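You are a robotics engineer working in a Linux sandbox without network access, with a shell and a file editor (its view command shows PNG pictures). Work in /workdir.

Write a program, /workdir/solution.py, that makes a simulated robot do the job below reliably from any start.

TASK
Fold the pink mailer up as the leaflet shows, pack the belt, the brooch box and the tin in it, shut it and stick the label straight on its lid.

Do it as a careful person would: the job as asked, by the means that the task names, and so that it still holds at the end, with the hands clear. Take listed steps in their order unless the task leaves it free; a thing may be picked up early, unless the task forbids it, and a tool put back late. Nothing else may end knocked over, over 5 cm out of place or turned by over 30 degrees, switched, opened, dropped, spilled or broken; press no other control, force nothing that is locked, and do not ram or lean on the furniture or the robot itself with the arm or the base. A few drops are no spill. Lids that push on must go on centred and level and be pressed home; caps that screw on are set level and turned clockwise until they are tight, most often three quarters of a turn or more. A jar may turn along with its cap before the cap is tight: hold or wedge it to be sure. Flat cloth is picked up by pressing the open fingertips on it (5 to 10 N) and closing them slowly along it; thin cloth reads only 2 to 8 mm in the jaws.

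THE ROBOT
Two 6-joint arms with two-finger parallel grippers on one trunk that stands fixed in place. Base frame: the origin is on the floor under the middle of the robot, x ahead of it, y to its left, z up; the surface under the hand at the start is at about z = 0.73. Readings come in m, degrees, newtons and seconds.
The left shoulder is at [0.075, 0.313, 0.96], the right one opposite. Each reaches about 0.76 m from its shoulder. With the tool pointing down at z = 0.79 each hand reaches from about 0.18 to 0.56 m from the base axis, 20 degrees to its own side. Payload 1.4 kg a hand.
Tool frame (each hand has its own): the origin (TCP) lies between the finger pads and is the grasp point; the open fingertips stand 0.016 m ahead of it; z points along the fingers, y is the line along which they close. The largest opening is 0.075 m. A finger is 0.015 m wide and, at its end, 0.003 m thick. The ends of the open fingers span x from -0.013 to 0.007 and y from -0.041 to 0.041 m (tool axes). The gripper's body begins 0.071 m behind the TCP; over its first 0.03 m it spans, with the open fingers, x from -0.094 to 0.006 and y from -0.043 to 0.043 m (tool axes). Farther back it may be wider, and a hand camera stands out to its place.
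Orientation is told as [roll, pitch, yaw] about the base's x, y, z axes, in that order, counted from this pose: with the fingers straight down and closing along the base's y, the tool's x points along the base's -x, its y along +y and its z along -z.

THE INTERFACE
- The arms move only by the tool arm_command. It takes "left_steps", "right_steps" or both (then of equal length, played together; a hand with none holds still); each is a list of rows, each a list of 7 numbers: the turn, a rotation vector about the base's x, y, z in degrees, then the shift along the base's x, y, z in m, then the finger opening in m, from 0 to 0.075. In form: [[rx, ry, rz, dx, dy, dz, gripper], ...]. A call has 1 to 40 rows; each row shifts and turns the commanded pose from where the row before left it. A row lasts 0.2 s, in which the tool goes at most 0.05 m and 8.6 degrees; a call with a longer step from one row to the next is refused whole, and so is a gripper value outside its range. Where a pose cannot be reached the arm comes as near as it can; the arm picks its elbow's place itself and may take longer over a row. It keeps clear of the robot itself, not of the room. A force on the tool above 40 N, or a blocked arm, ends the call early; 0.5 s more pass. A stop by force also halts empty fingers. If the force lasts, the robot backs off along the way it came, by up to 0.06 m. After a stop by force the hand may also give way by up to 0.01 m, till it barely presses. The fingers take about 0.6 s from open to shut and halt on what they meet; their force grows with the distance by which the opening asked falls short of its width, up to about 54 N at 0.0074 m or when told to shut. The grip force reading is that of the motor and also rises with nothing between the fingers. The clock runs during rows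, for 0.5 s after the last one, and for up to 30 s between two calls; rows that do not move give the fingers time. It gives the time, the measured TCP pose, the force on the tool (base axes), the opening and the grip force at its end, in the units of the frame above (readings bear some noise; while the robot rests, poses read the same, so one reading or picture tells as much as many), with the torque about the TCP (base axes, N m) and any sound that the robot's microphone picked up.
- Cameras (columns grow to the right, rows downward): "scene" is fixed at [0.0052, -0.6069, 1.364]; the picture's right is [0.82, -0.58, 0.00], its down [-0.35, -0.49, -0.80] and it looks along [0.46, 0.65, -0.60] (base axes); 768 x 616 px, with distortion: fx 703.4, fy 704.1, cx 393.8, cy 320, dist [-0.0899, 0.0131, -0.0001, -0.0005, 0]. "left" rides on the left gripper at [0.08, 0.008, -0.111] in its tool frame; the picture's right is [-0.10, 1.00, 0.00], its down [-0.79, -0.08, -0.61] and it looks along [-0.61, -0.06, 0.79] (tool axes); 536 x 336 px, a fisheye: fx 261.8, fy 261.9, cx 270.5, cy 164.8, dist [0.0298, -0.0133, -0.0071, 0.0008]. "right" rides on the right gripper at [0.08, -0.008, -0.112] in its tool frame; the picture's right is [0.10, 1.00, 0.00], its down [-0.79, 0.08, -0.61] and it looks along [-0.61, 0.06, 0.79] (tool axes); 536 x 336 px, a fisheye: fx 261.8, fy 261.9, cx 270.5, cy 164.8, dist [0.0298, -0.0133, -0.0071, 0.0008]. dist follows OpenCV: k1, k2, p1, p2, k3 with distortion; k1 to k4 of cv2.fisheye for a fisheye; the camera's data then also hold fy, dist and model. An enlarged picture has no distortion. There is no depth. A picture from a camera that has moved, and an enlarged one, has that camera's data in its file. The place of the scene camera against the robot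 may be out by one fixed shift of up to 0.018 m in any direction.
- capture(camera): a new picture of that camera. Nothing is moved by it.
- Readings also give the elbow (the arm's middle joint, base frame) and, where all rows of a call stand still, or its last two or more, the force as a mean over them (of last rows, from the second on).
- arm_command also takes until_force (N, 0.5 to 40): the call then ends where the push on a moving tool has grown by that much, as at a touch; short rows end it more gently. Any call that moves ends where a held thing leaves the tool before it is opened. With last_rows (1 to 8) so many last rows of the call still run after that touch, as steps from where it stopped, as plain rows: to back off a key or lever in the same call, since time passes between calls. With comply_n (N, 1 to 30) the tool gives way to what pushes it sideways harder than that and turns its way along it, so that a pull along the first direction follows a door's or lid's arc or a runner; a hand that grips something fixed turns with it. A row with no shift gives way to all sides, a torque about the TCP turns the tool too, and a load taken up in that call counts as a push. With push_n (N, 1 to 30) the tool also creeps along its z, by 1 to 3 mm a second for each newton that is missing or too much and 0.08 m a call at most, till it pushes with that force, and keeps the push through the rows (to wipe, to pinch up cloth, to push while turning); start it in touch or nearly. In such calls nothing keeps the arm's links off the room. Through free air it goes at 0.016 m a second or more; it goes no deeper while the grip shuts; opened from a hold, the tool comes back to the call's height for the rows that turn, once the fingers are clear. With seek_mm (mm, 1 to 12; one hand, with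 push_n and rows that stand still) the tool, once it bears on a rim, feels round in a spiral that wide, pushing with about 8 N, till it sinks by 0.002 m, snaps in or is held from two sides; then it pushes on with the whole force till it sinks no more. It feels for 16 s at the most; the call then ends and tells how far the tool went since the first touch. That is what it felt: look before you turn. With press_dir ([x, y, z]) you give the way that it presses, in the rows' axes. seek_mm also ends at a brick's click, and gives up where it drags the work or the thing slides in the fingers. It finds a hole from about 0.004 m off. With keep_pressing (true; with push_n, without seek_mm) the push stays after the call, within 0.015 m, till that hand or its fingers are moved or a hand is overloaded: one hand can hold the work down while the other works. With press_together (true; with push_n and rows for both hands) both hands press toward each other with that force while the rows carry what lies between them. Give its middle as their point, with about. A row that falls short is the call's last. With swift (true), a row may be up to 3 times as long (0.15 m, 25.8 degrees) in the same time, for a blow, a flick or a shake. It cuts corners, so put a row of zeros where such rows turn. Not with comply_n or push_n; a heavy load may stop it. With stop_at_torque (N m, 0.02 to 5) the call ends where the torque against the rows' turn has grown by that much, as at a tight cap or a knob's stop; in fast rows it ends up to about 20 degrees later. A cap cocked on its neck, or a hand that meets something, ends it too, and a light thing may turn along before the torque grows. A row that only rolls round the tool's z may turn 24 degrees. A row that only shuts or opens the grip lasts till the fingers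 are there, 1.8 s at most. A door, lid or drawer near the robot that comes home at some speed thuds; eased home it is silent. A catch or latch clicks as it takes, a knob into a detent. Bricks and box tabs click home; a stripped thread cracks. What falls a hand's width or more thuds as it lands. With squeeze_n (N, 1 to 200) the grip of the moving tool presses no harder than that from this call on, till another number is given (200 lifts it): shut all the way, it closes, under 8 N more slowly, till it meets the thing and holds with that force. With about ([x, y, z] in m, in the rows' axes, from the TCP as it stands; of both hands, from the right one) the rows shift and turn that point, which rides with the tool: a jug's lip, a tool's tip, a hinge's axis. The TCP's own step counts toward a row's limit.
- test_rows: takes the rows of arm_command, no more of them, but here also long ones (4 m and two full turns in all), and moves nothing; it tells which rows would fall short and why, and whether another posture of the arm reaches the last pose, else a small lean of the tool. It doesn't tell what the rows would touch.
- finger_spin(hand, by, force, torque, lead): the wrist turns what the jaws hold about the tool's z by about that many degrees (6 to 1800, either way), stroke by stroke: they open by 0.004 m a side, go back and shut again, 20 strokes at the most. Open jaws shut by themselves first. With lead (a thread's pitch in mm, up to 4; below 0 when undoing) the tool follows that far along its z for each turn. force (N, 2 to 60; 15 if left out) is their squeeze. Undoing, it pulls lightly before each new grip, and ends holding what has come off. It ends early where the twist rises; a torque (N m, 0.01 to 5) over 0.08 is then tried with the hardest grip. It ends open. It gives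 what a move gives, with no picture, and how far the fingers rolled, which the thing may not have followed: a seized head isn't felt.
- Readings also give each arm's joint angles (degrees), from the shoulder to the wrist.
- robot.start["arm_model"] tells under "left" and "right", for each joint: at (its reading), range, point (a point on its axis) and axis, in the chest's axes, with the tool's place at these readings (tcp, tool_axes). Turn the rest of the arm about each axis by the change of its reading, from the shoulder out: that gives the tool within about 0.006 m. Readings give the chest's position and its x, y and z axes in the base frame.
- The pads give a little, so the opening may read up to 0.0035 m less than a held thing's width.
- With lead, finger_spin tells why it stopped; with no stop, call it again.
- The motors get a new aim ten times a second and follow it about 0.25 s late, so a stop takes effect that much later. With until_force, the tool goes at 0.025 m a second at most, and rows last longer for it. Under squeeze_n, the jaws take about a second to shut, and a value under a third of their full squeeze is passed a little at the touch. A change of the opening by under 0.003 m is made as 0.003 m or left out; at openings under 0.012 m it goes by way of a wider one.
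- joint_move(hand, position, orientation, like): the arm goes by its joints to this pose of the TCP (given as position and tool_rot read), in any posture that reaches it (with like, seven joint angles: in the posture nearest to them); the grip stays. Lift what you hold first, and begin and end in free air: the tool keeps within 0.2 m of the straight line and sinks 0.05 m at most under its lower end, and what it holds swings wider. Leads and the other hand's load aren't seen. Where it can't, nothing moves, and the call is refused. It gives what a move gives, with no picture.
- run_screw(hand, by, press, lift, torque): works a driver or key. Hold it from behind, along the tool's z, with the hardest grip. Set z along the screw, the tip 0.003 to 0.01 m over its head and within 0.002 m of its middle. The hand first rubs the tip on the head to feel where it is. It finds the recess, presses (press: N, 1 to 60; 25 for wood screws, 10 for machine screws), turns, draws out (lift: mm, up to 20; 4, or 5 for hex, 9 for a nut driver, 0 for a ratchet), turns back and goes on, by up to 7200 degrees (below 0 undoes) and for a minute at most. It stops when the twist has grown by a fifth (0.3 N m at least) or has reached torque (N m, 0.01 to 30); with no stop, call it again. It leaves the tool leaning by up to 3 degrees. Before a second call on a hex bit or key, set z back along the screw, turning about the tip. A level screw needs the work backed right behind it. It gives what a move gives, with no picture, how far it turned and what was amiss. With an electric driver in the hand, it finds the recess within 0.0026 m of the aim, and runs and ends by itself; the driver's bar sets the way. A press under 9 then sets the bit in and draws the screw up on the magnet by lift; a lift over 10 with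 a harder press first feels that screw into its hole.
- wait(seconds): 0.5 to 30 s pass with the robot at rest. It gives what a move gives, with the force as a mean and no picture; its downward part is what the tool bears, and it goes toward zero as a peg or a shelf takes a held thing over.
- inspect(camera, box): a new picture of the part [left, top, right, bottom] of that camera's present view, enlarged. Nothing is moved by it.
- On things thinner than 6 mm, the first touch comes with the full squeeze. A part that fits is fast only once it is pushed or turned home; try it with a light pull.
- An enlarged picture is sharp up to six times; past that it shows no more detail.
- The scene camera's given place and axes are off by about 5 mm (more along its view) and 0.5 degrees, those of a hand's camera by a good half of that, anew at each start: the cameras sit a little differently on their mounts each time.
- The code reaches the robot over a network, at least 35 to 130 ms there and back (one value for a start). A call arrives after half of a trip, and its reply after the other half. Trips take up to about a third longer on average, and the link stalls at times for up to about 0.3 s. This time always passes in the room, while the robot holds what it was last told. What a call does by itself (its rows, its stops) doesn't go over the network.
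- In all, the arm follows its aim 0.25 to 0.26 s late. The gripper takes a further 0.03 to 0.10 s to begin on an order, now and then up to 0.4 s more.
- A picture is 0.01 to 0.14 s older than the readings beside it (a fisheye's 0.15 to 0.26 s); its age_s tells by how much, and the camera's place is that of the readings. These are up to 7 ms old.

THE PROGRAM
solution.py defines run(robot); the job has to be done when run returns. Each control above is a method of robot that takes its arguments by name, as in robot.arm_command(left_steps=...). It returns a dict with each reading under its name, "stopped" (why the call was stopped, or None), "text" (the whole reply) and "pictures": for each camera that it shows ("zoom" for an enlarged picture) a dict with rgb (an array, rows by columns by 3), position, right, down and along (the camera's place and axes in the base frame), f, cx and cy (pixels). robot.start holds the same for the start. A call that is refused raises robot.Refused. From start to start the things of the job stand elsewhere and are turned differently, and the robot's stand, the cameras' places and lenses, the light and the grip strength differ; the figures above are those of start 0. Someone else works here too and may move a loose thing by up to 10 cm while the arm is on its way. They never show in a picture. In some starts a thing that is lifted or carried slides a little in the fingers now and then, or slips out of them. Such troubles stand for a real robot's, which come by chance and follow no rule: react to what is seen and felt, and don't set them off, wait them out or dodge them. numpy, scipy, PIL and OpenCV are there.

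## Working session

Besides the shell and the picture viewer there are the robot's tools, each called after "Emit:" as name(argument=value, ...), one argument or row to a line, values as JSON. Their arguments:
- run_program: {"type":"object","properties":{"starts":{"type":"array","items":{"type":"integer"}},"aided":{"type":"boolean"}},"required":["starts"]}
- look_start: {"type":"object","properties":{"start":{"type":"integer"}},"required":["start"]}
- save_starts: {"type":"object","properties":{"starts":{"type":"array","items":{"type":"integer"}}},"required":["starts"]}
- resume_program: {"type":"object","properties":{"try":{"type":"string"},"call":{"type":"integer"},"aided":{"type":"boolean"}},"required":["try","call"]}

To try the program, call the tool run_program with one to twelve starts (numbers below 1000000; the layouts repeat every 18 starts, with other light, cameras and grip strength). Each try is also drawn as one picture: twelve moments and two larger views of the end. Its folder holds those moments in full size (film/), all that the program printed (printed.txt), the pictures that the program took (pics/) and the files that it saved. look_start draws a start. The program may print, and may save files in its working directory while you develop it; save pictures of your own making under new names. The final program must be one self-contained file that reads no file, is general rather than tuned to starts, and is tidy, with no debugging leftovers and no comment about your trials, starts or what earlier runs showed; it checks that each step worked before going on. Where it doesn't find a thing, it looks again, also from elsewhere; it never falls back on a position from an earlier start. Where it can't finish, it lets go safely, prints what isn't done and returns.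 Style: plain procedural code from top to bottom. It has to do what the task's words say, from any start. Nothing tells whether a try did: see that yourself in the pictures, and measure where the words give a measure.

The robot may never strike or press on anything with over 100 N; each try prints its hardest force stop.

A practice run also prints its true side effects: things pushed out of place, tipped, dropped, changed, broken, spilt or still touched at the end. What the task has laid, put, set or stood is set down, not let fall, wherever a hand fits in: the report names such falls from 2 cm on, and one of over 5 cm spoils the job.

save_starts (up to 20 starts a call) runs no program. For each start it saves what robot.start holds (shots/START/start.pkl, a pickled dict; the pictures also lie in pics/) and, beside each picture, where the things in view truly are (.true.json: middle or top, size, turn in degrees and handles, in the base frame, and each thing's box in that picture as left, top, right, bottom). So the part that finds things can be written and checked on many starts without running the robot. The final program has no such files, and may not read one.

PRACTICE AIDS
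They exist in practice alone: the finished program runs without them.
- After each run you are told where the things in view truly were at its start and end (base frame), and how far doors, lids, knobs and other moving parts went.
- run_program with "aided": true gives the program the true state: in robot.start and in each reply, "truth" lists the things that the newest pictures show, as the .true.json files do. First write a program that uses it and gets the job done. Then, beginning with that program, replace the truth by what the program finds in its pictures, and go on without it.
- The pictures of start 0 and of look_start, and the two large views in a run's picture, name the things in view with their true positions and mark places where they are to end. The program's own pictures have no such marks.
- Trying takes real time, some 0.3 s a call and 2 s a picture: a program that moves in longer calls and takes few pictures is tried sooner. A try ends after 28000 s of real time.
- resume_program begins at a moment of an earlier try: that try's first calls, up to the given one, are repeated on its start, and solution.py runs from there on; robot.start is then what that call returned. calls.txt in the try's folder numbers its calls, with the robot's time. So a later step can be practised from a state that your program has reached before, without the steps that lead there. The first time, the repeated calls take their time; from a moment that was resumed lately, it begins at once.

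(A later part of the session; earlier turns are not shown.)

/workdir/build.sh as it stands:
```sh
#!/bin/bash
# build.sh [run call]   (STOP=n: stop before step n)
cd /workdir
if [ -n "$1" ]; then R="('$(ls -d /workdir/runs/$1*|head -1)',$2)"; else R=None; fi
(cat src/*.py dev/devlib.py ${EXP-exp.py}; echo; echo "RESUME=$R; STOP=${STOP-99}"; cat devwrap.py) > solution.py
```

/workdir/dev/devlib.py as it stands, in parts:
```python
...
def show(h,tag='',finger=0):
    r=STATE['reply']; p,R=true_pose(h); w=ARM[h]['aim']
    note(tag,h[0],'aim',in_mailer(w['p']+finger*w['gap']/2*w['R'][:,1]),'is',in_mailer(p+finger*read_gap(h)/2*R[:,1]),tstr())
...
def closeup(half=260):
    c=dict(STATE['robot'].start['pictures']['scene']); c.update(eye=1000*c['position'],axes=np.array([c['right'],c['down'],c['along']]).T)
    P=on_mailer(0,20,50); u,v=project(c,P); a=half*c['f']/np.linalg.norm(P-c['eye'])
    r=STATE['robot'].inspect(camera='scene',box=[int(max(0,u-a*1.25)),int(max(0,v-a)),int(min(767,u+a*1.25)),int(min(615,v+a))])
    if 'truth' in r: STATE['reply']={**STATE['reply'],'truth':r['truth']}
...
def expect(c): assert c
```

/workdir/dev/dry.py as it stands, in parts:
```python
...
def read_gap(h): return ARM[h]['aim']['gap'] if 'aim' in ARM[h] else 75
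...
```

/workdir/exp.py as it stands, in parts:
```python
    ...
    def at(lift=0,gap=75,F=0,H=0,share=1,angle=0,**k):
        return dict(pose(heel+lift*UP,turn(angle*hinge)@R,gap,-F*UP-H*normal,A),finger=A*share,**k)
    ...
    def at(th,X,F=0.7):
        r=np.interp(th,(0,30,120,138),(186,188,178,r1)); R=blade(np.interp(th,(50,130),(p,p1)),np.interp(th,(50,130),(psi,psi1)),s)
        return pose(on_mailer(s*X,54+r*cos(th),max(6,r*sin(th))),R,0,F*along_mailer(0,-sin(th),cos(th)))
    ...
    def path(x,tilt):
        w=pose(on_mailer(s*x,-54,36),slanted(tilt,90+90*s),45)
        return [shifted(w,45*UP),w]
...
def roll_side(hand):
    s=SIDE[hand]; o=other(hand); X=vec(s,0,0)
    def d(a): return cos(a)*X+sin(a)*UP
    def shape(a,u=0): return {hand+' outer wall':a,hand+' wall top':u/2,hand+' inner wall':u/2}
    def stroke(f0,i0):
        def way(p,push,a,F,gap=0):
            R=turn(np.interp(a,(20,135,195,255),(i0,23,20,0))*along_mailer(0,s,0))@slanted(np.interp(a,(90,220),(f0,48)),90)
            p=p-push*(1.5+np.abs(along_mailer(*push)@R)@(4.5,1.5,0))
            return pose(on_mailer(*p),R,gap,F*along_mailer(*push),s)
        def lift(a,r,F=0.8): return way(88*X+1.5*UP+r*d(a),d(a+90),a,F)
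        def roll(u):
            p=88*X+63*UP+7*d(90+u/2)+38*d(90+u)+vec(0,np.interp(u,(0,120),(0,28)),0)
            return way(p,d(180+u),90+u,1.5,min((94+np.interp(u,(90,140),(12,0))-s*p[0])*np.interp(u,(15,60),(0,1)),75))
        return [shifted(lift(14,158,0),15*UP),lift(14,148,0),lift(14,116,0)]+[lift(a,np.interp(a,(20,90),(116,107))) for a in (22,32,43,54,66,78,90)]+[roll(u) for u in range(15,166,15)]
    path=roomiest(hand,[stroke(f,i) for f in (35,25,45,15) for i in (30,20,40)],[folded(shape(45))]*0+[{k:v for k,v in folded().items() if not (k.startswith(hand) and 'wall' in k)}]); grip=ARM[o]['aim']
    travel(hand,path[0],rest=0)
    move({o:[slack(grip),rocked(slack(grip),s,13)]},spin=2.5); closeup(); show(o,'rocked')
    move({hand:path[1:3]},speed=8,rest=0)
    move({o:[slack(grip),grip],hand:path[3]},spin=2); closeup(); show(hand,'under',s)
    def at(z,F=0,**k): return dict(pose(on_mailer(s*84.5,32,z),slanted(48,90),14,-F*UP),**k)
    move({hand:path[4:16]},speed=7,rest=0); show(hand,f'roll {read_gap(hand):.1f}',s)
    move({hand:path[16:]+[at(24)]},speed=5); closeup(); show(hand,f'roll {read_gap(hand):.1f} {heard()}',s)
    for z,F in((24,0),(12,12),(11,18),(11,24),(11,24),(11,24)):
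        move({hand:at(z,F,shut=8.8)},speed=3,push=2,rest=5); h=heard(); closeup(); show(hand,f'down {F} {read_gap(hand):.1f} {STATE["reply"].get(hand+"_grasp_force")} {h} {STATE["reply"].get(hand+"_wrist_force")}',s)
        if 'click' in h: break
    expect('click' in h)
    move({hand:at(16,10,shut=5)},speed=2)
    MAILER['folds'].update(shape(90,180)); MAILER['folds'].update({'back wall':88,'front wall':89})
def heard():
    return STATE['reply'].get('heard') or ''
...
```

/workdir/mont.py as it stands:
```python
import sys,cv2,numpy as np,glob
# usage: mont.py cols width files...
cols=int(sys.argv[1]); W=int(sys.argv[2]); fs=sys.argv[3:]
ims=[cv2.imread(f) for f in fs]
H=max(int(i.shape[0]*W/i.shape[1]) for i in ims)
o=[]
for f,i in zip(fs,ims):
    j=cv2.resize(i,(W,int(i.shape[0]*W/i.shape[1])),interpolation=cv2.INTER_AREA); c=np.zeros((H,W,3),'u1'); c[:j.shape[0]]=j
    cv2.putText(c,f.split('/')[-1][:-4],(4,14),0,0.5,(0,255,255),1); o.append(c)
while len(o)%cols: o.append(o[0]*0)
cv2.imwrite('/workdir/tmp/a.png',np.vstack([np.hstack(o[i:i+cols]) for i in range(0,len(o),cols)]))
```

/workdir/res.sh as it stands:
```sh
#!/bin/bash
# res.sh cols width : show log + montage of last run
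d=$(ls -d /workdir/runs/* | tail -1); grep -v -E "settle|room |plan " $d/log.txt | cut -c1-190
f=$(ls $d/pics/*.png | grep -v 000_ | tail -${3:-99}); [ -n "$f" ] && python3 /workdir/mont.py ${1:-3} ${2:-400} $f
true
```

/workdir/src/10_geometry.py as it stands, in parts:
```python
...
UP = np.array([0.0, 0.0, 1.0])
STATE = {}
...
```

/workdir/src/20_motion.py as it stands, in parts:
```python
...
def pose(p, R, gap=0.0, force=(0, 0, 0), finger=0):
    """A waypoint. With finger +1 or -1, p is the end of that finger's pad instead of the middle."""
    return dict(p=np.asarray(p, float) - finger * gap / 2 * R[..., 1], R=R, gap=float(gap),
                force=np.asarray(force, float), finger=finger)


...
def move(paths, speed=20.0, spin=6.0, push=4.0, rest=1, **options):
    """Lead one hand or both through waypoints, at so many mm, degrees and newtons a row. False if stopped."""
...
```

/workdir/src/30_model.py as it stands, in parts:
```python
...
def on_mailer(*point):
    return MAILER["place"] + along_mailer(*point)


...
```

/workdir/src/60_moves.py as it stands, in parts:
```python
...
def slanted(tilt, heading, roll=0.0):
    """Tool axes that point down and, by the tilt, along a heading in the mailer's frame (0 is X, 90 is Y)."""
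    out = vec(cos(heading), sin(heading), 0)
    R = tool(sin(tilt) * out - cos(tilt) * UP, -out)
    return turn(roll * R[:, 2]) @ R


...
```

View /workdir/tmp/a.png

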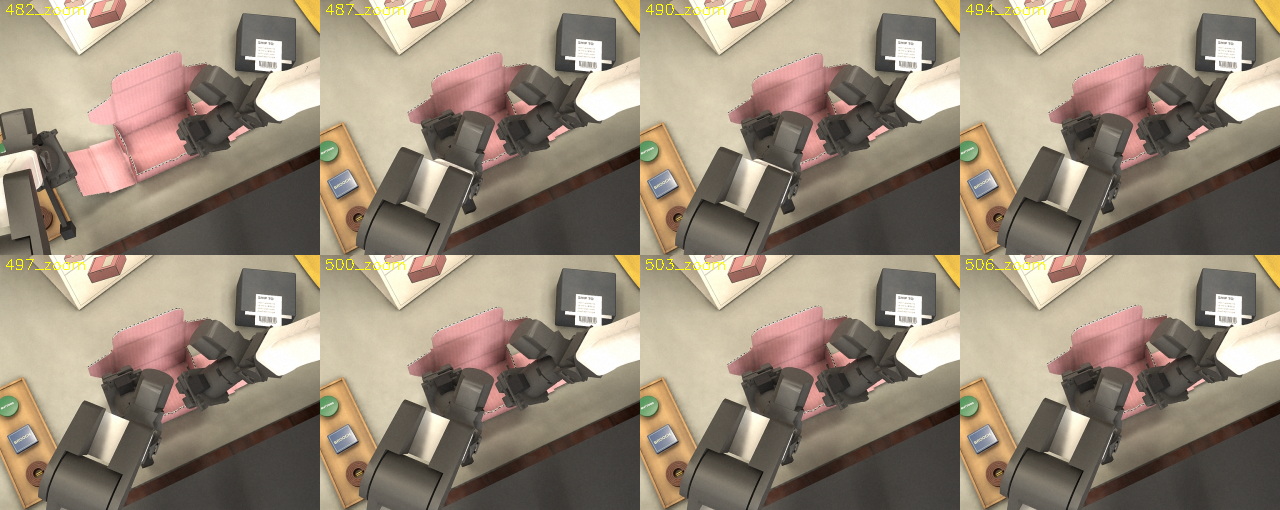

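```bash
cd /workdir
python3 - <<'E'
s=open('exp.py').read()
old=s[s.index("    def at(z,F=0,**k): return dict(pose(on_mailer(s*84.5"):s.index("    expect('click' in h)")]
new='''    def at(z,F=0,X=84.5,gap=10,**k): return dict(pose(on_mailer(s*X,32,z),slanted(48,90),gap,-F*UP),**k)
    move({hand:path[4:16]},speed=7,rest=0); show(hand,f'roll {read_gap(hand):.1f}',s)
    move({hand:path[16:]+[at(22,0,79,28)]},speed=5,squeeze_n=6); closeup(); show(hand,f'roll {read_gap(hand):.1f} {heard()}',s)
    move({hand:at(22,0,81,shut=0)},rest=8,squeeze_n=6); closeup(); show(hand,f'shut {read_gap(hand):.1f} {STATE["reply"].get(hand+"_grasp_force")}',s)
    for z,F in((12,12),(11,18),(11,24),(11,24),(11,24)):
        move({hand:at(z,F,shut=0)},speed=3,push=2,rest=5,squeeze_n=6); h=heard(); closeup(); show(hand,f'down {F} {read_gap(hand):.1f} {STATE["reply"].get(hand+"_grasp_force")} {h} {STATE["reply"].get(hand+"_wrist_force")}',s)
        if 'click' in h: break
'''
s=s.replace(old,new)
s=s.replace("[roll(u) for u in range(15,166,15)]","[roll(u) for u in range(15,136,15)]").replace("(20,135,195,255),(i0,23,20,0)","(20,135,195,240),(i0,23,20,3)")
s=s.replace("move({hand:at(16,10,shut=5)},speed=2)","move({hand:at(16,10,shut=0)},speed=2,squeeze_n=200)")
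open('exp.py','w').write(s)
E
./build.sh 045 421
```

```text
(no output)
```

Emit:
resume_program(
  try="045_start13",
  call=421,
  aided=true,
)

```text
start 13: the program ran to its end; ended at 596 s after 33 calls; force stops 3, the hardest at 43 N; side effects: order box front is still touched; order box left side is still touched; order box left inner is still touched; picture: runs/048_start13/film.png
truly, at the start (base frame, m): pink mailer middle [0.347, -0.066, 0.731], turned -88.0 degrees; belt middle [0.309, 0.276, 0.744], turned -87.0 degrees; pink mailer inside top [0.351, -0.066, 0.733], turned -88.0 degrees; brooch box middle [0.389, 0.281, 0.744], turned -83.0 degrees; tin middle [0.469, 0.285, 0.744], turned -87.0 degrees; label middle [0.414, -0.302, 0.805], turned -121.0 degrees; pink mailer front wall middle [0.263, -0.068, 0.731], turned to 0.0 degrees (shut 90.0, open 0.0); pink mailer back wall middle [0.432, -0.064, 0.731], turned to -0.0 degrees (shut 90.0, open 0.0); pink mailer right outer wall middle [0.35, -0.185, 0.731], turned to -0.0 degrees (shut 90.0, open 0.0); pink mailer right front ear middle [0.267, -0.177, 0.731], turned to -0.0 degrees (shut 90.0, open 0.0); pink mailer left outer wall middle [0.344, 0.053, 0.731], turned to -0.0 degrees (shut 90.0, open 0.0); pink mailer left front ear middle [0.261, 0.041, 0.731], turned to -0.0 degrees (shut 90.0, open 0.0); pink mailer right wall top middle [0.351, -0.219, 0.731], turned to 0.0 degrees (shut 90.0, open 0.0); pink mailer right back ear middle [0.433, -0.172, 0.731], turned to 0.0 degrees (shut 90.0, open 0.0); pink mailer left back ear middle [0.427, 0.045, 0.731], turned to 0.0 degrees (shut 90.0, open 0.0); pink mailer left wall top middle [0.343, 0.087,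 0.731], turned to 0.0 degrees (shut 90.0, open 0.0)
truly, at the end (base frame, m): pink mailer middle [0.358, -0.022, 0.732], turned -90.0 degrees; belt middle [0.309, 0.276, 0.744], turned -87.0 degrees; pink mailer inside top [0.362, -0.022, 0.734], turned -90.0 degrees; brooch box middle [0.389, 0.281, 0.744], turned -83.0 degrees; tin middle [0.469, 0.285, 0.744], turned -87.0 degrees; label middle [0.414, -0.302, 0.805], turned -121.0 degrees; pink mailer left back ear middle [0.393, 0.063, 0.765], turned to 89.8 degrees (shut 90.0, open 0.0); pink mailer left inner wall middle [0.358, 0.06, 0.766], turned to 110.5 degrees (shut 90.0, open 0.0); pink mailer left outer wall middle [0.358, 0.067, 0.763], turned to 90.3 degrees (shut 90.0, open 0.0); pink mailer left wall top middle [0.358, 0.063, 0.794], turned to 69.5 degrees (shut 90.0, open 0.0); pink mailer right front ear middle [0.326, -0.104, 0.762], turned to 94.1 degrees (shut 90.0, open 0.0); pink mailer front wall middle [0.303, -0.021, 0.762], turned to 88.5 degrees (shut 90.0, open 0.0); pink mailer left front ear middle [0.327, 0.064, 0.762], turned to 89.8 degrees (shut 90.0, open 0.0); pink mailer left lid wing middle [0.426, 0.077, 0.846], turned to 1.2 degrees (shut 90.0, open 0.0); pink mailer back wall middle [0.416, -0.022, 0.763], turned to 82.0 degrees (shut 90.0, open 0.0); pink mailer right back ear middle [0.391, -0.106, 0.765], turned to 92.3 degrees (shut 90.0, open 0.0)
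truly, parts that move: pink mailer front wall turns from 90 (shut) to 0 (open) degrees: 0 at the start, 0 to 89.8 on the way, 88.5 at the end; pink mailer back wall turns from 90 (shut) to 0 (open) degrees: -0 at the start, -0 to 82 on the way, 82 at the end; pink mailer right outer wall turns from 90 (shut) to 0 (open) degrees: -0 at the start, -0 to 10.8 on the way, 0.9 at the end; pink mailer right front ear turns from 90 (shut) to 0 (open) degrees: -0 at the start, -0 to 94.2 on the way, 94.1 at the end; pink mailer left outer wall turns from 90 (shut) to 0 (open) degrees: -0 at the start, -0 to 90.5 on the way, 90.3 at the end; pink mailer left front ear turns from 90 (shut) to 0 (open) degrees: -0 at the start, -0 to 95.7 on the way, 89.8 at the end; pink mailer right wall top turns from 90 (shut) to 0 (open) degrees: 0 at the start, -0.4 to 1.4 on the way, 1.2 at the end; pink mailer right back ear turns from 90 (shut) to 0 (open) degrees: 0 at the start, 0 to 92.4 on the way, 92.3 at the end
FAILED AssertionError()
```

```bash
cd /workdir && ./res.sh 4 320 4
```

```text
421 ===== 7 s_lroll
426 rocked r aim [ 46.4 -59.4  46.5] is [ 46.9 -56.9  49.4] M[348 -22 752] -89 t12 bw=80 fw=89 lfe=96 rbe=92 rfe=94 row=11 rwt=1
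431 under l aim [-196.6    0.    41.7] is [-196.6    0.3   41.7] M[349 -21 732] -90 t0 bw=79 fw=90 liw=8 low=20 lwt=9 rbe=92 rfe=94 row=1 rwt=1
433 roll 61.9 l aim [-45.1  21.   72.6] is [-39.9  13.4  70. ] M[350 -20 731] -90 t0 bw=80 fw=90 lbe=96 lfe=96 liw=15 llw=1 low=90 lwt=71 rbe=92 rfe=94
436 roll 25.8  l aim [-65.  32.  22.] is [-60.7  38.2  31.2] M[350 -20 731] -90 t0 bw=80 fw=90 lbe=93 lfe=94 liw=94 llw=1 low=90 lwt=71 rbe=92 rfe=94
439 shut 9.9 4.7 l aim [-76.  32.  22.] is [-76.6  37.7  28.9] M[350 -20 731] -90 t0 bw=81 fw=90 lbe=90 lfe=90 liw=110 llw=1 low=90 lwt=69 rbe=92 rfe=94
442 down 12 8.7 30.2  [-8.5, 3.2, 26.5] l aim [-79.5  32.   12. ] is [-77.4  41.6  29.8] M[350 -21 731] -90 t0 bw=82 fw=90 lbe=90 lfe=90 liw=112 llw=1 low=90 lwt=68 rbe=92 rfe=94
445 down 18 8.7 29.9  [-9.3, 3.6, 32.1] l aim [-79.5  32.   11. ] is [-78.4  41.4  26.8] M[350 -21 731] -90 t0 bw=82 fw=90 lbe=90 lfe=90 liw=112 llw=1 low=90 lwt=68 rbe=92 rfe=94
447 STOP stopped in row 4 (left hand): the force on the tool passed its limit at 40 N (the readings are from after the stop); the commanded pose is now the measured one
448 down 24 8.7 30.5  [-1.1, -0.1, 2.0] l aim [-79.3  43.6  31.3] is [-79.9  43.6  31.3] M[353 -20 733] -90 t1 bw=82 fw=90 lbe=90 lfe=90 liw=111 llw=1 low=90 lwt=69 rbe=92 rfe=94
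450 STOP stopped in row 11 (left hand): the force on the tool passed its limit at 42 N (the readings are from after the stop); the commanded pose is now the measured one
451 down 24 8.7 30.1  [0.6, -0.3, 0.6] l aim [-78.2  47.6  30.9] is [-78.8  47.6  30.9] M[357 -21 733] -91 t1 bw=82 fw=89 lbe=90 lfe=90 liw=111 llw=1 low=90 lwt=69 rbe=92 rfe=94
453 STOP stopped in row 12 (left hand): the force on the tool passed its limit at 43 N (the readings are from after the stop); the commanded pose is now the measured one
454 down 24 8.7 30.4  [-0.3, 0.0, 0.8] l aim [-77.9  49.   30.5] is [-78.6  49.   30.5] M[358 -21 732] -90 t0 bw=82 fw=88 lbe=90 lfe=90 liw=110 llw=1 low=90 lwt=70 rbe=92 rfe=94
454 EXC     ~~~~~~~~~^^^
  File "solution.py", line 1195, in roll_side
    expect('click' in h)
    ~~~~~~^^^^^^^^^^^^^^
  File "solution.py", line 1066, in expect
    def expect(c): assert c
                          ^
AssertionError
```

View /workdir/tmp/a.png

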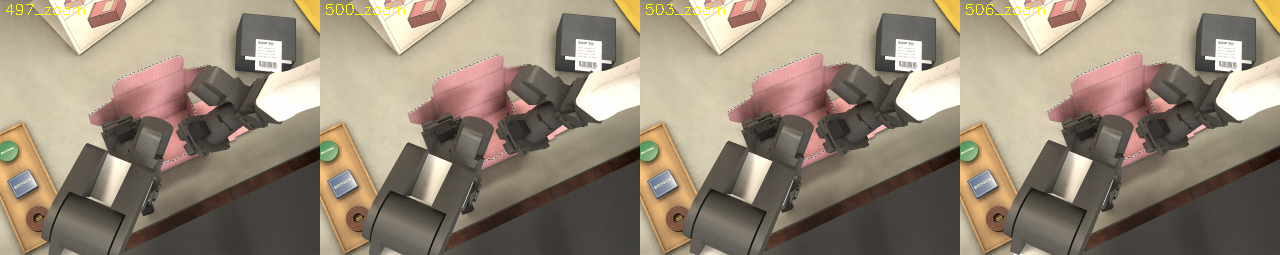

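```bash
cd /workdir; ls; wc -l src/*.py exp.py dev/*.py
```

```text
build.sh
dev
devwrap.py
dry.py
exp.py
lib0.py
mont.py
pics
res.sh
runs
shots
solution.py
src
start0
tmp
vis0.py
  153 src/10_geometry.py
  160 src/20_motion.py
  316 src/30_model.py
  233 src/40_vision.py
   88 src/50_start.py
   64 src/60_moves.py
  175 exp.py
   17 dev/cal.py
   24 dev/cal2.py
   52 dev/devlib.py
   40 dev/dry.py
   35 dev/explain.py
   11 dev/fr.py
    7 dev/grip.py
   21 dev/lay.py
   17 dev/ld.py
    5 dev/lib.py
   17 dev/rect.py
   10 dev/rep.py
   35 dev/s_back.py
   27 dev/s_blade.py
   21 dev/s_pry.py
   32 dev/t_ba.py
   14 dev/t_search.py
    9 dev/tips.py
   13 dev/trk.py
 1596 total
```

```bash
cd /workdir; cat src/10_geometry.py src/20_motion.py
```

```text
"""Fold a roll-end mailer, pack three things in it, shut it and label it.

Lengths are in millimetres and angles in degrees, except where the robot is spoken to.
The mailer's own frame has its origin on the table under the middle of its base,
X to the right, Y toward the lid and Z up.
"""
import cv2
import numpy as np
from scipy.optimize import least_squares
from scipy.spatial import ConvexHull
from scipy.spatial.transform import Rotation

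HANDS = ("left", "right")
UP = np.array([0.0, 0.0, 1.0])
STATE = {}


class Failed(Exception):
    """A step did not work and cannot be mended."""


# ---------------------------------------------------------------- small geometry

def sin(a):
    return np.sin(np.radians(a))


def cos(a):
    return np.cos(np.radians(a))


def vec(*v):
    return np.array(v, float)


def unit(v):
    v = np.asarray(v, float)
    return v / np.linalg.norm(v, axis=-1, keepdims=True)


def dot(a, b):
    return (a * b).sum(-1, keepdims=True)


def cross(a, b):
    return a[..., [1, 2, 0]] * b[..., [2, 0, 1]] - a[..., [2, 0, 1]] * b[..., [1, 2, 0]]


def angle_of(x, y):
    return np.degrees(np.arctan2(y, x))


def skew(v):
    return vec([0, -v[2], v[1]], [v[2], 0, -v[0]], [-v[1], v[0], 0])


def turn(rotvec):
    """Rotation matrix of a rotation vector."""
    angle = np.linalg.norm(rotvec)
    if angle < 1e-9:
        return np.eye(3)
    k = skew(np.asarray(rotvec, float) / angle)
    return np.eye(3) + sin(angle) * k + (1 - cos(angle)) * k @ k


def rotvec(R):
    return np.degrees(Rotation.from_matrix(R).as_rotvec())


def axes(z, x):
    """Tool axes with the fingers along z and the camera's side as near to x as can be."""
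    z = unit(z)
    x = unit(x - z * dot(z, x))
    return np.stack([x, cross(z, x), z], -1)


def wrap(angle, period=360):
    return (angle + period / 2) % period - period / 2


# ---------------------------------------------------------------- the arms' kinematics
# A pose is that of the middle of the fingertips, which stand TIP ahead of the robot's TCP.
# These functions take one pose or an array of them.

TIP = 16.0
SIDE = {"left": -1, "right": 1}
SHOULDER = {"left": vec(60, 300, 960), "right": vec(60, -300, 960)}
UPPER_ARM, FOREARM, WRIST, HAND, ROLL_OFFSET, ELBOW_BEND = 264.0, 252.3, 74.0, 182.1, 44.5, 13.75
JOINT_LOW = vec(-148, -88, ELBOW_BEND, -88, 2, -118)
JOINT_HIGH = vec(173, 118, 175, 88, 178, 118)
STIFFNESS = vec(75, 70, 70, 20, 12, 10) * np.pi / 180      # N m a degree
TOOL_DOWN = np.diag([-1.0, 1.0, -1.0])


def forward(hand, q):
    """Fingertip position, tool axes, joint axes and joint points at the joint angles q."""
    s = SIDE[hand]
    q = np.split(q, 6, -1)
    out = cos(s * q[0]) * (1, 0, 0) + sin(s * q[0]) * (0, 1, 0)
    across = cross(UP, out)
    a1 = 90 - q[1]
    a2 = a1 - q[2] + ELBOW_BEND
    a3 = a2 - q[3] - ELBOW_BEND
    shoulder = SHOULDER[hand] + 20 * out
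    elbow = shoulder + UPPER_ARM * (cos(a1) * out + sin(a1) * UP)
    wrist = elbow + FOREARM * (cos(a2) * out + sin(a2) * UP)
    link = cos(a3) * out + sin(a3) * UP
    centre = wrist + WRIST * link
    k = cross(link, across)
    z = cos(s * (90 - q[4])) * link + sin(s * (90 - q[4])) * across
    x = -cos(s * q[5]) * k - sin(s * q[5]) * cross(z, k)
    return (centre + HAND * z + ROLL_OFFSET * x, np.stack([x, cross(z, x), z], -1),
            np.stack([s * UP + 0 * z, across, across, across, -s * k, s * z], -2),
            np.stack([SHOULDER[hand] + 0 * z, shoulder, elbow, wrist, centre, centre], -2))


def inverse(hand, p, R):
    """Joint angles for a pose, and how far they keep from their limits (below 0: out of reach)."""
    s = SIDE[hand]
    x, z = R[..., 0], R[..., 2]
    centre = p - HAND * z - ROLL_OFFSET * x - SHOULDER[hand]
    out = unit(centre * (1, 1, 0))
    across = cross(UP, out)
    link = unit(z - across * dot(z, across))
    wrist = centre - WRIST * link
    r, h = dot(wrist, out) - 20, wrist[..., 2:]
    span = np.hypot(r, h)
    bend = np.arccos(np.clip((UPPER_ARM ** 2 + span ** 2 - FOREARM ** 2) / (2 * UPPER_ARM * span), -1, 1))
    a1 = angle_of(r, h) + np.degrees(bend)
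    a2 = angle_of(r - UPPER_ARM * cos(a1), h - UPPER_ARM * sin(a1))
    a3 = angle_of(dot(link, out), link[..., 2:])
    k = cross(link, across)
    q = np.concatenate([s * angle_of(out[..., :1], out[..., 1:2]), 90 - a1, a1 - a2 + ELBOW_BEND,
                        wrap(a2 - a3 - ELBOW_BEND), 90 - s * angle_of(dot(z, link), dot(z, across)),
                        s * angle_of(-dot(x, k), -dot(x, cross(z, k)))], -1)
    return q, np.concatenate([q - JOINT_LOW, JOINT_HIGH - q, UPPER_ARM + FOREARM - span], -1).min(-1)


def jacobian(hand, q, point=None):
    """Shift (mm) and turn (degrees) of a point on the tool for a degree of each joint."""
    p, _, joint_axes, points = forward(hand, q)
    levers = (p if point is None else point)[..., None, :] - points
    return np.concatenate([np.radians(cross(joint_axes, levers)), joint_axes], -1).swapaxes(-1, -2)


def gravity_torque(hand, q):
    """Rough torque (N m) that the arm's own weight puts on each joint."""
    _, R, joint_axes, points = forward(hand, q)
    centres = (points + np.roll(points, -1, -2)) / 2
    centres[..., 5, :] = points[..., 5, :] + R @ vec(10, 0, 70)
    borne = np.triu(np.ones((6, 6))) * 9.81 * vec(0, 1.2, 1.0, 0.45, 0.35, 0.7)
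    levers = borne @ centres - borne.sum(1)[:, None] * points
    return dot(cross(levers, -UP), joint_axes)[..., 0] / 1000


# ---------------------------------------------------------------- moving the arms
# Paths are planned for the true fingertips. The commands differ from them by the calibrated
# errors of the joints, by what the soft joints need to push with a given force, and by their friction.

ARM = {}
# Rows: the joints' offsets, their sag for each N m, and the shift and turn of the camera on its mount.
USUAL_ERRORS = np.array([[0] * 6, [0, 0.06, 0.07, 0.45, 0.4, 0], [0] * 6], float)
ERROR_SPREAD = np.array([[2] * 6, [0, 0.03, 0.05, 0.2, 0.2, 0], [3, 3, 3, 0.3, 0.3, 0.3]])
FLEX = vec(0.06, 0.06, 0.07, 0.45, 0.4, 0.4)             # degrees a N m by which the links give, unseen by the motors
FRICTION = vec(0.2, 0.45, 0.4, 0.35, 0.25, 0.25)       # degrees by which a joint trails its command


def start_arms(robot):
    STATE.update(robot=robot, reply=robot.start)
    for hand in HANDS:
        ARM[hand] = dict(zip(("offset", "sag", "mount"), USUAL_ERRORS))
        restart_arm(hand, 1000 * robot.start[hand + "_finger_gap"])


def pose(p, R, gap=0.0, force=(0, 0, 0), finger=0):
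    """A waypoint. With finger +1 or -1, p is the end of that finger's pad instead of the middle."""
    return dict(p=np.asarray(p, float) - finger * gap / 2 * R[..., 1], R=R, gap=float(gap),
                force=np.asarray(force, float), finger=finger)


def read_pose(hand):
    reply = STATE["reply"]
    R = Rotation.from_euler("xyz", reply[hand + "_tool_rot"], degrees=True).as_matrix() @ TOOL_DOWN
    return 1000 * vec(*reply[hand + "_position"]) + TIP * R[:, 2], R


def read_joints(hand):
    return inverse(hand, *read_pose(hand))[0]


def joint_error(hand, q, load=0.0):
    """By how much the joints truly stand off their readings, while they push with these torques."""
    return ARM[hand]["offset"] + ARM[hand]["sag"] * gravity_torque(hand, q) - FLEX * load


def true_pose(hand):
    q = read_joints(hand)
    return forward(hand, q + joint_error(hand, q, ARM[hand]["load"]))[:2]


def read_gap(hand):
    return 1000 * STATE["reply"][hand + "_finger_gap"]


def restart_arm(hand, gap):
    """Take the pose that the arm reads as the one it is commanded to, as after a stop."""
    ARM[hand].update(command=read_pose(hand), q=read_joints(hand), drift=np.zeros(6), trim=np.zeros(6), load=0.0)
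    ARM[hand]["aim"] = pose(*true_pose(hand), min(gap, 75))


def between(a, b, t):
    w = {k: a[k] + t * (b[k] - a[k]) for k in ("p", "gap", "force", "finger")}
    return {**b, **w, "R": turn(t * rotvec(b["R"] @ a["R"].T)) @ a["R"]}


def push_torque(hand, q, way):
    """The joints' torques for a waypoint's force; less if the arm would lag so far as to count as blocked."""
    contact = way["p"] + way["finger"] * way["gap"] / 2 * way["R"][..., 1]
    torque = np.degrees(way["force"] @ jacobian(hand, q, contact)[..., :3, :]) / 1000
    return torque / np.maximum(1, np.abs(torque / STIFFNESS).max(-1, keepdims=True) / 7.5)


def as_commanded(hand, way):
    """The pose that the robot is told for a waypoint, which is the one that its own guard looks at."""
    q = inverse(hand, way["p"], way["R"])[0]
    torque = push_torque(hand, q, way)
    return pose(*forward(hand, q - joint_error(hand, q, torque) + torque / STIFFNESS)[:2], way["gap"])


def rows_to(hand, way):
    """The rows of arm_command that take a hand to one waypoint close by."""
    arm = ARM[hand]
    q, margin = inverse(hand, way["p"], way["R"])
    if margin < 0:
        raise Failed(f"a place is out of the {hand} arm's reach")
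    torque = push_torque(hand, q, way)
    q = q - joint_error(hand, q, torque)
    arm["drift"] = np.clip(arm["drift"] + (q - arm["q"]) / 0.25, -1, 1)
    arm["trim"] = arm["trim"] * np.exp(-np.abs(q - arm["q"]) / 3)
    p, R = forward(hand, q + torque / STIFFNESS + FRICTION * arm["drift"] + arm["trim"])[:2]
    p0, R0 = arm["command"]
    shift = (p - TIP * R[:, 2]) - (p0 - TIP * R0[:, 2])
    arm.update(command=(p, R), aim=way, q=q, load=torque)
    return [*rotvec(R @ R0.T), *(shift / 1000), float(np.clip(way.get("shut", way["gap"]), 0, 75)) / 1000]


def send(rows, **options):
    """Play rows; those that are too long for the robot are split."""
    plan = {hand: [] for hand in rows}
    for step in zip(*rows.values()):
        parts = int(max(max(np.linalg.norm(r[:3]) / 8.4, np.linalg.norm(r[3:6]) / 0.048) for r in step)) + 1
        for hand, r in zip(rows, step):
            plan[hand] += [[float(v) / parts for v in r[:6]] + [r[6]]] * parts
    count = len(next(iter(plan.values())))
    for first in range(0, count, 40):
        steps = {hand + "_steps": r[first:first + 40] for hand, r in plan.items()}
        verdict = STATE["robot"].test_rows(**steps)["text"]
        if "fall short" in verdict:
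            note("SHORT", verdict)  #dev
            raise Failed("the arms cannot make a move: " + verdict)
        STATE["reply"] = STATE["robot"].arm_command(**steps, **options)
        if STATE["reply"]["stopped"]:
            note("STOP", STATE["reply"]["stopped"])  #dev
            for hand in rows:
                restart_arm(hand, ARM[hand]["aim"]["gap"])
            return False
    return True


def move(paths, speed=20.0, spin=6.0, push=4.0, rest=1, **options):
    """Lead one hand or both through waypoints, at so many mm, degrees and newtons a row. False if stopped."""
    paths = {hand: [ARM[hand]["aim"]] + (path if isinstance(path, list) else [path]) for hand, path in paths.items()}
    longest = max(map(len, paths.values()))
    paths = {hand: path + path[-1:] * (longest - len(path)) for hand, path in paths.items()}
    rows = {hand: [] for hand in paths}
    for i in range(1, longest):
        count = max(max(np.linalg.norm(path[i]["p"] - path[i - 1]["p"]) / speed,
                        np.linalg.norm(rotvec(path[i]["R"] @ path[i - 1]["R"].T)) / spin,
                        np.linalg.norm(path[i]["force"] - path[i - 1]["force"]) / push,
                        abs(path[i]["gap"] - path[i - 1]["gap"]) / 25) for path in paths.values())
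        count = max(1, int(np.ceil(count - 1e-6)))
        for hand, path in paths.items():
            rows[hand] += [rows_to(hand, between(path[i - 1], path[i], (k + 1) / count)) for k in range(count)]
    for hand in rows:
        rows[hand] += [[0.0] * 6 + rows[hand][-1][6:]] * rest
    return send(rows, **options)


def jump(hand, way):
    """Go by the joints to a pose in free air; this also tells the robot the exact command."""
    q = inverse(hand, way["p"], way["R"])[0]
    q = q - joint_error(hand, q)
    p, R = forward(hand, q)[:2]
    STATE["reply"] = STATE["robot"].joint_move(
        hand=hand, position=[float(v) for v in (p - TIP * R[:, 2]) / 1000],
        orientation=[float(v) for v in Rotation.from_matrix(R @ TOOL_DOWN).as_euler("xyz", degrees=True)],
        like=[float(v) for v in np.insert(q, 2, 0)])
    ARM[hand].update(command=(p, R), aim=dict(way, gap=ARM[hand]["aim"]["gap"]), q=q, drift=np.zeros(6), trim=np.zeros(6))


def settle(hand, tolerance=1.0):
    """In free air, nudge the joints until the fingertips are where they are meant to be."""
    arm = ARM[hand]
    for _ in range(4):
        lag = arm["q"] - read_joints(hand)
        slope = jacobian(hand, arm["q"])[:3]
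        if np.linalg.norm(slope @ lag) < tolerance:
            break
        large = np.linalg.norm(slope * lag, axis=0) > tolerance / 2
        arm["trim"] = arm["trim"] + np.where(large & (lag * arm["drift"] > 0), lag, 0)
        arm["drift"] = np.where(large, np.sign(lag), arm["drift"])
        send({hand: [rows_to(hand, arm["aim"])]})
    note("settle", hand, _, jacobian(hand, arm["q"])[:3] @ (arm["q"] - read_joints(hand)))  #dev
```

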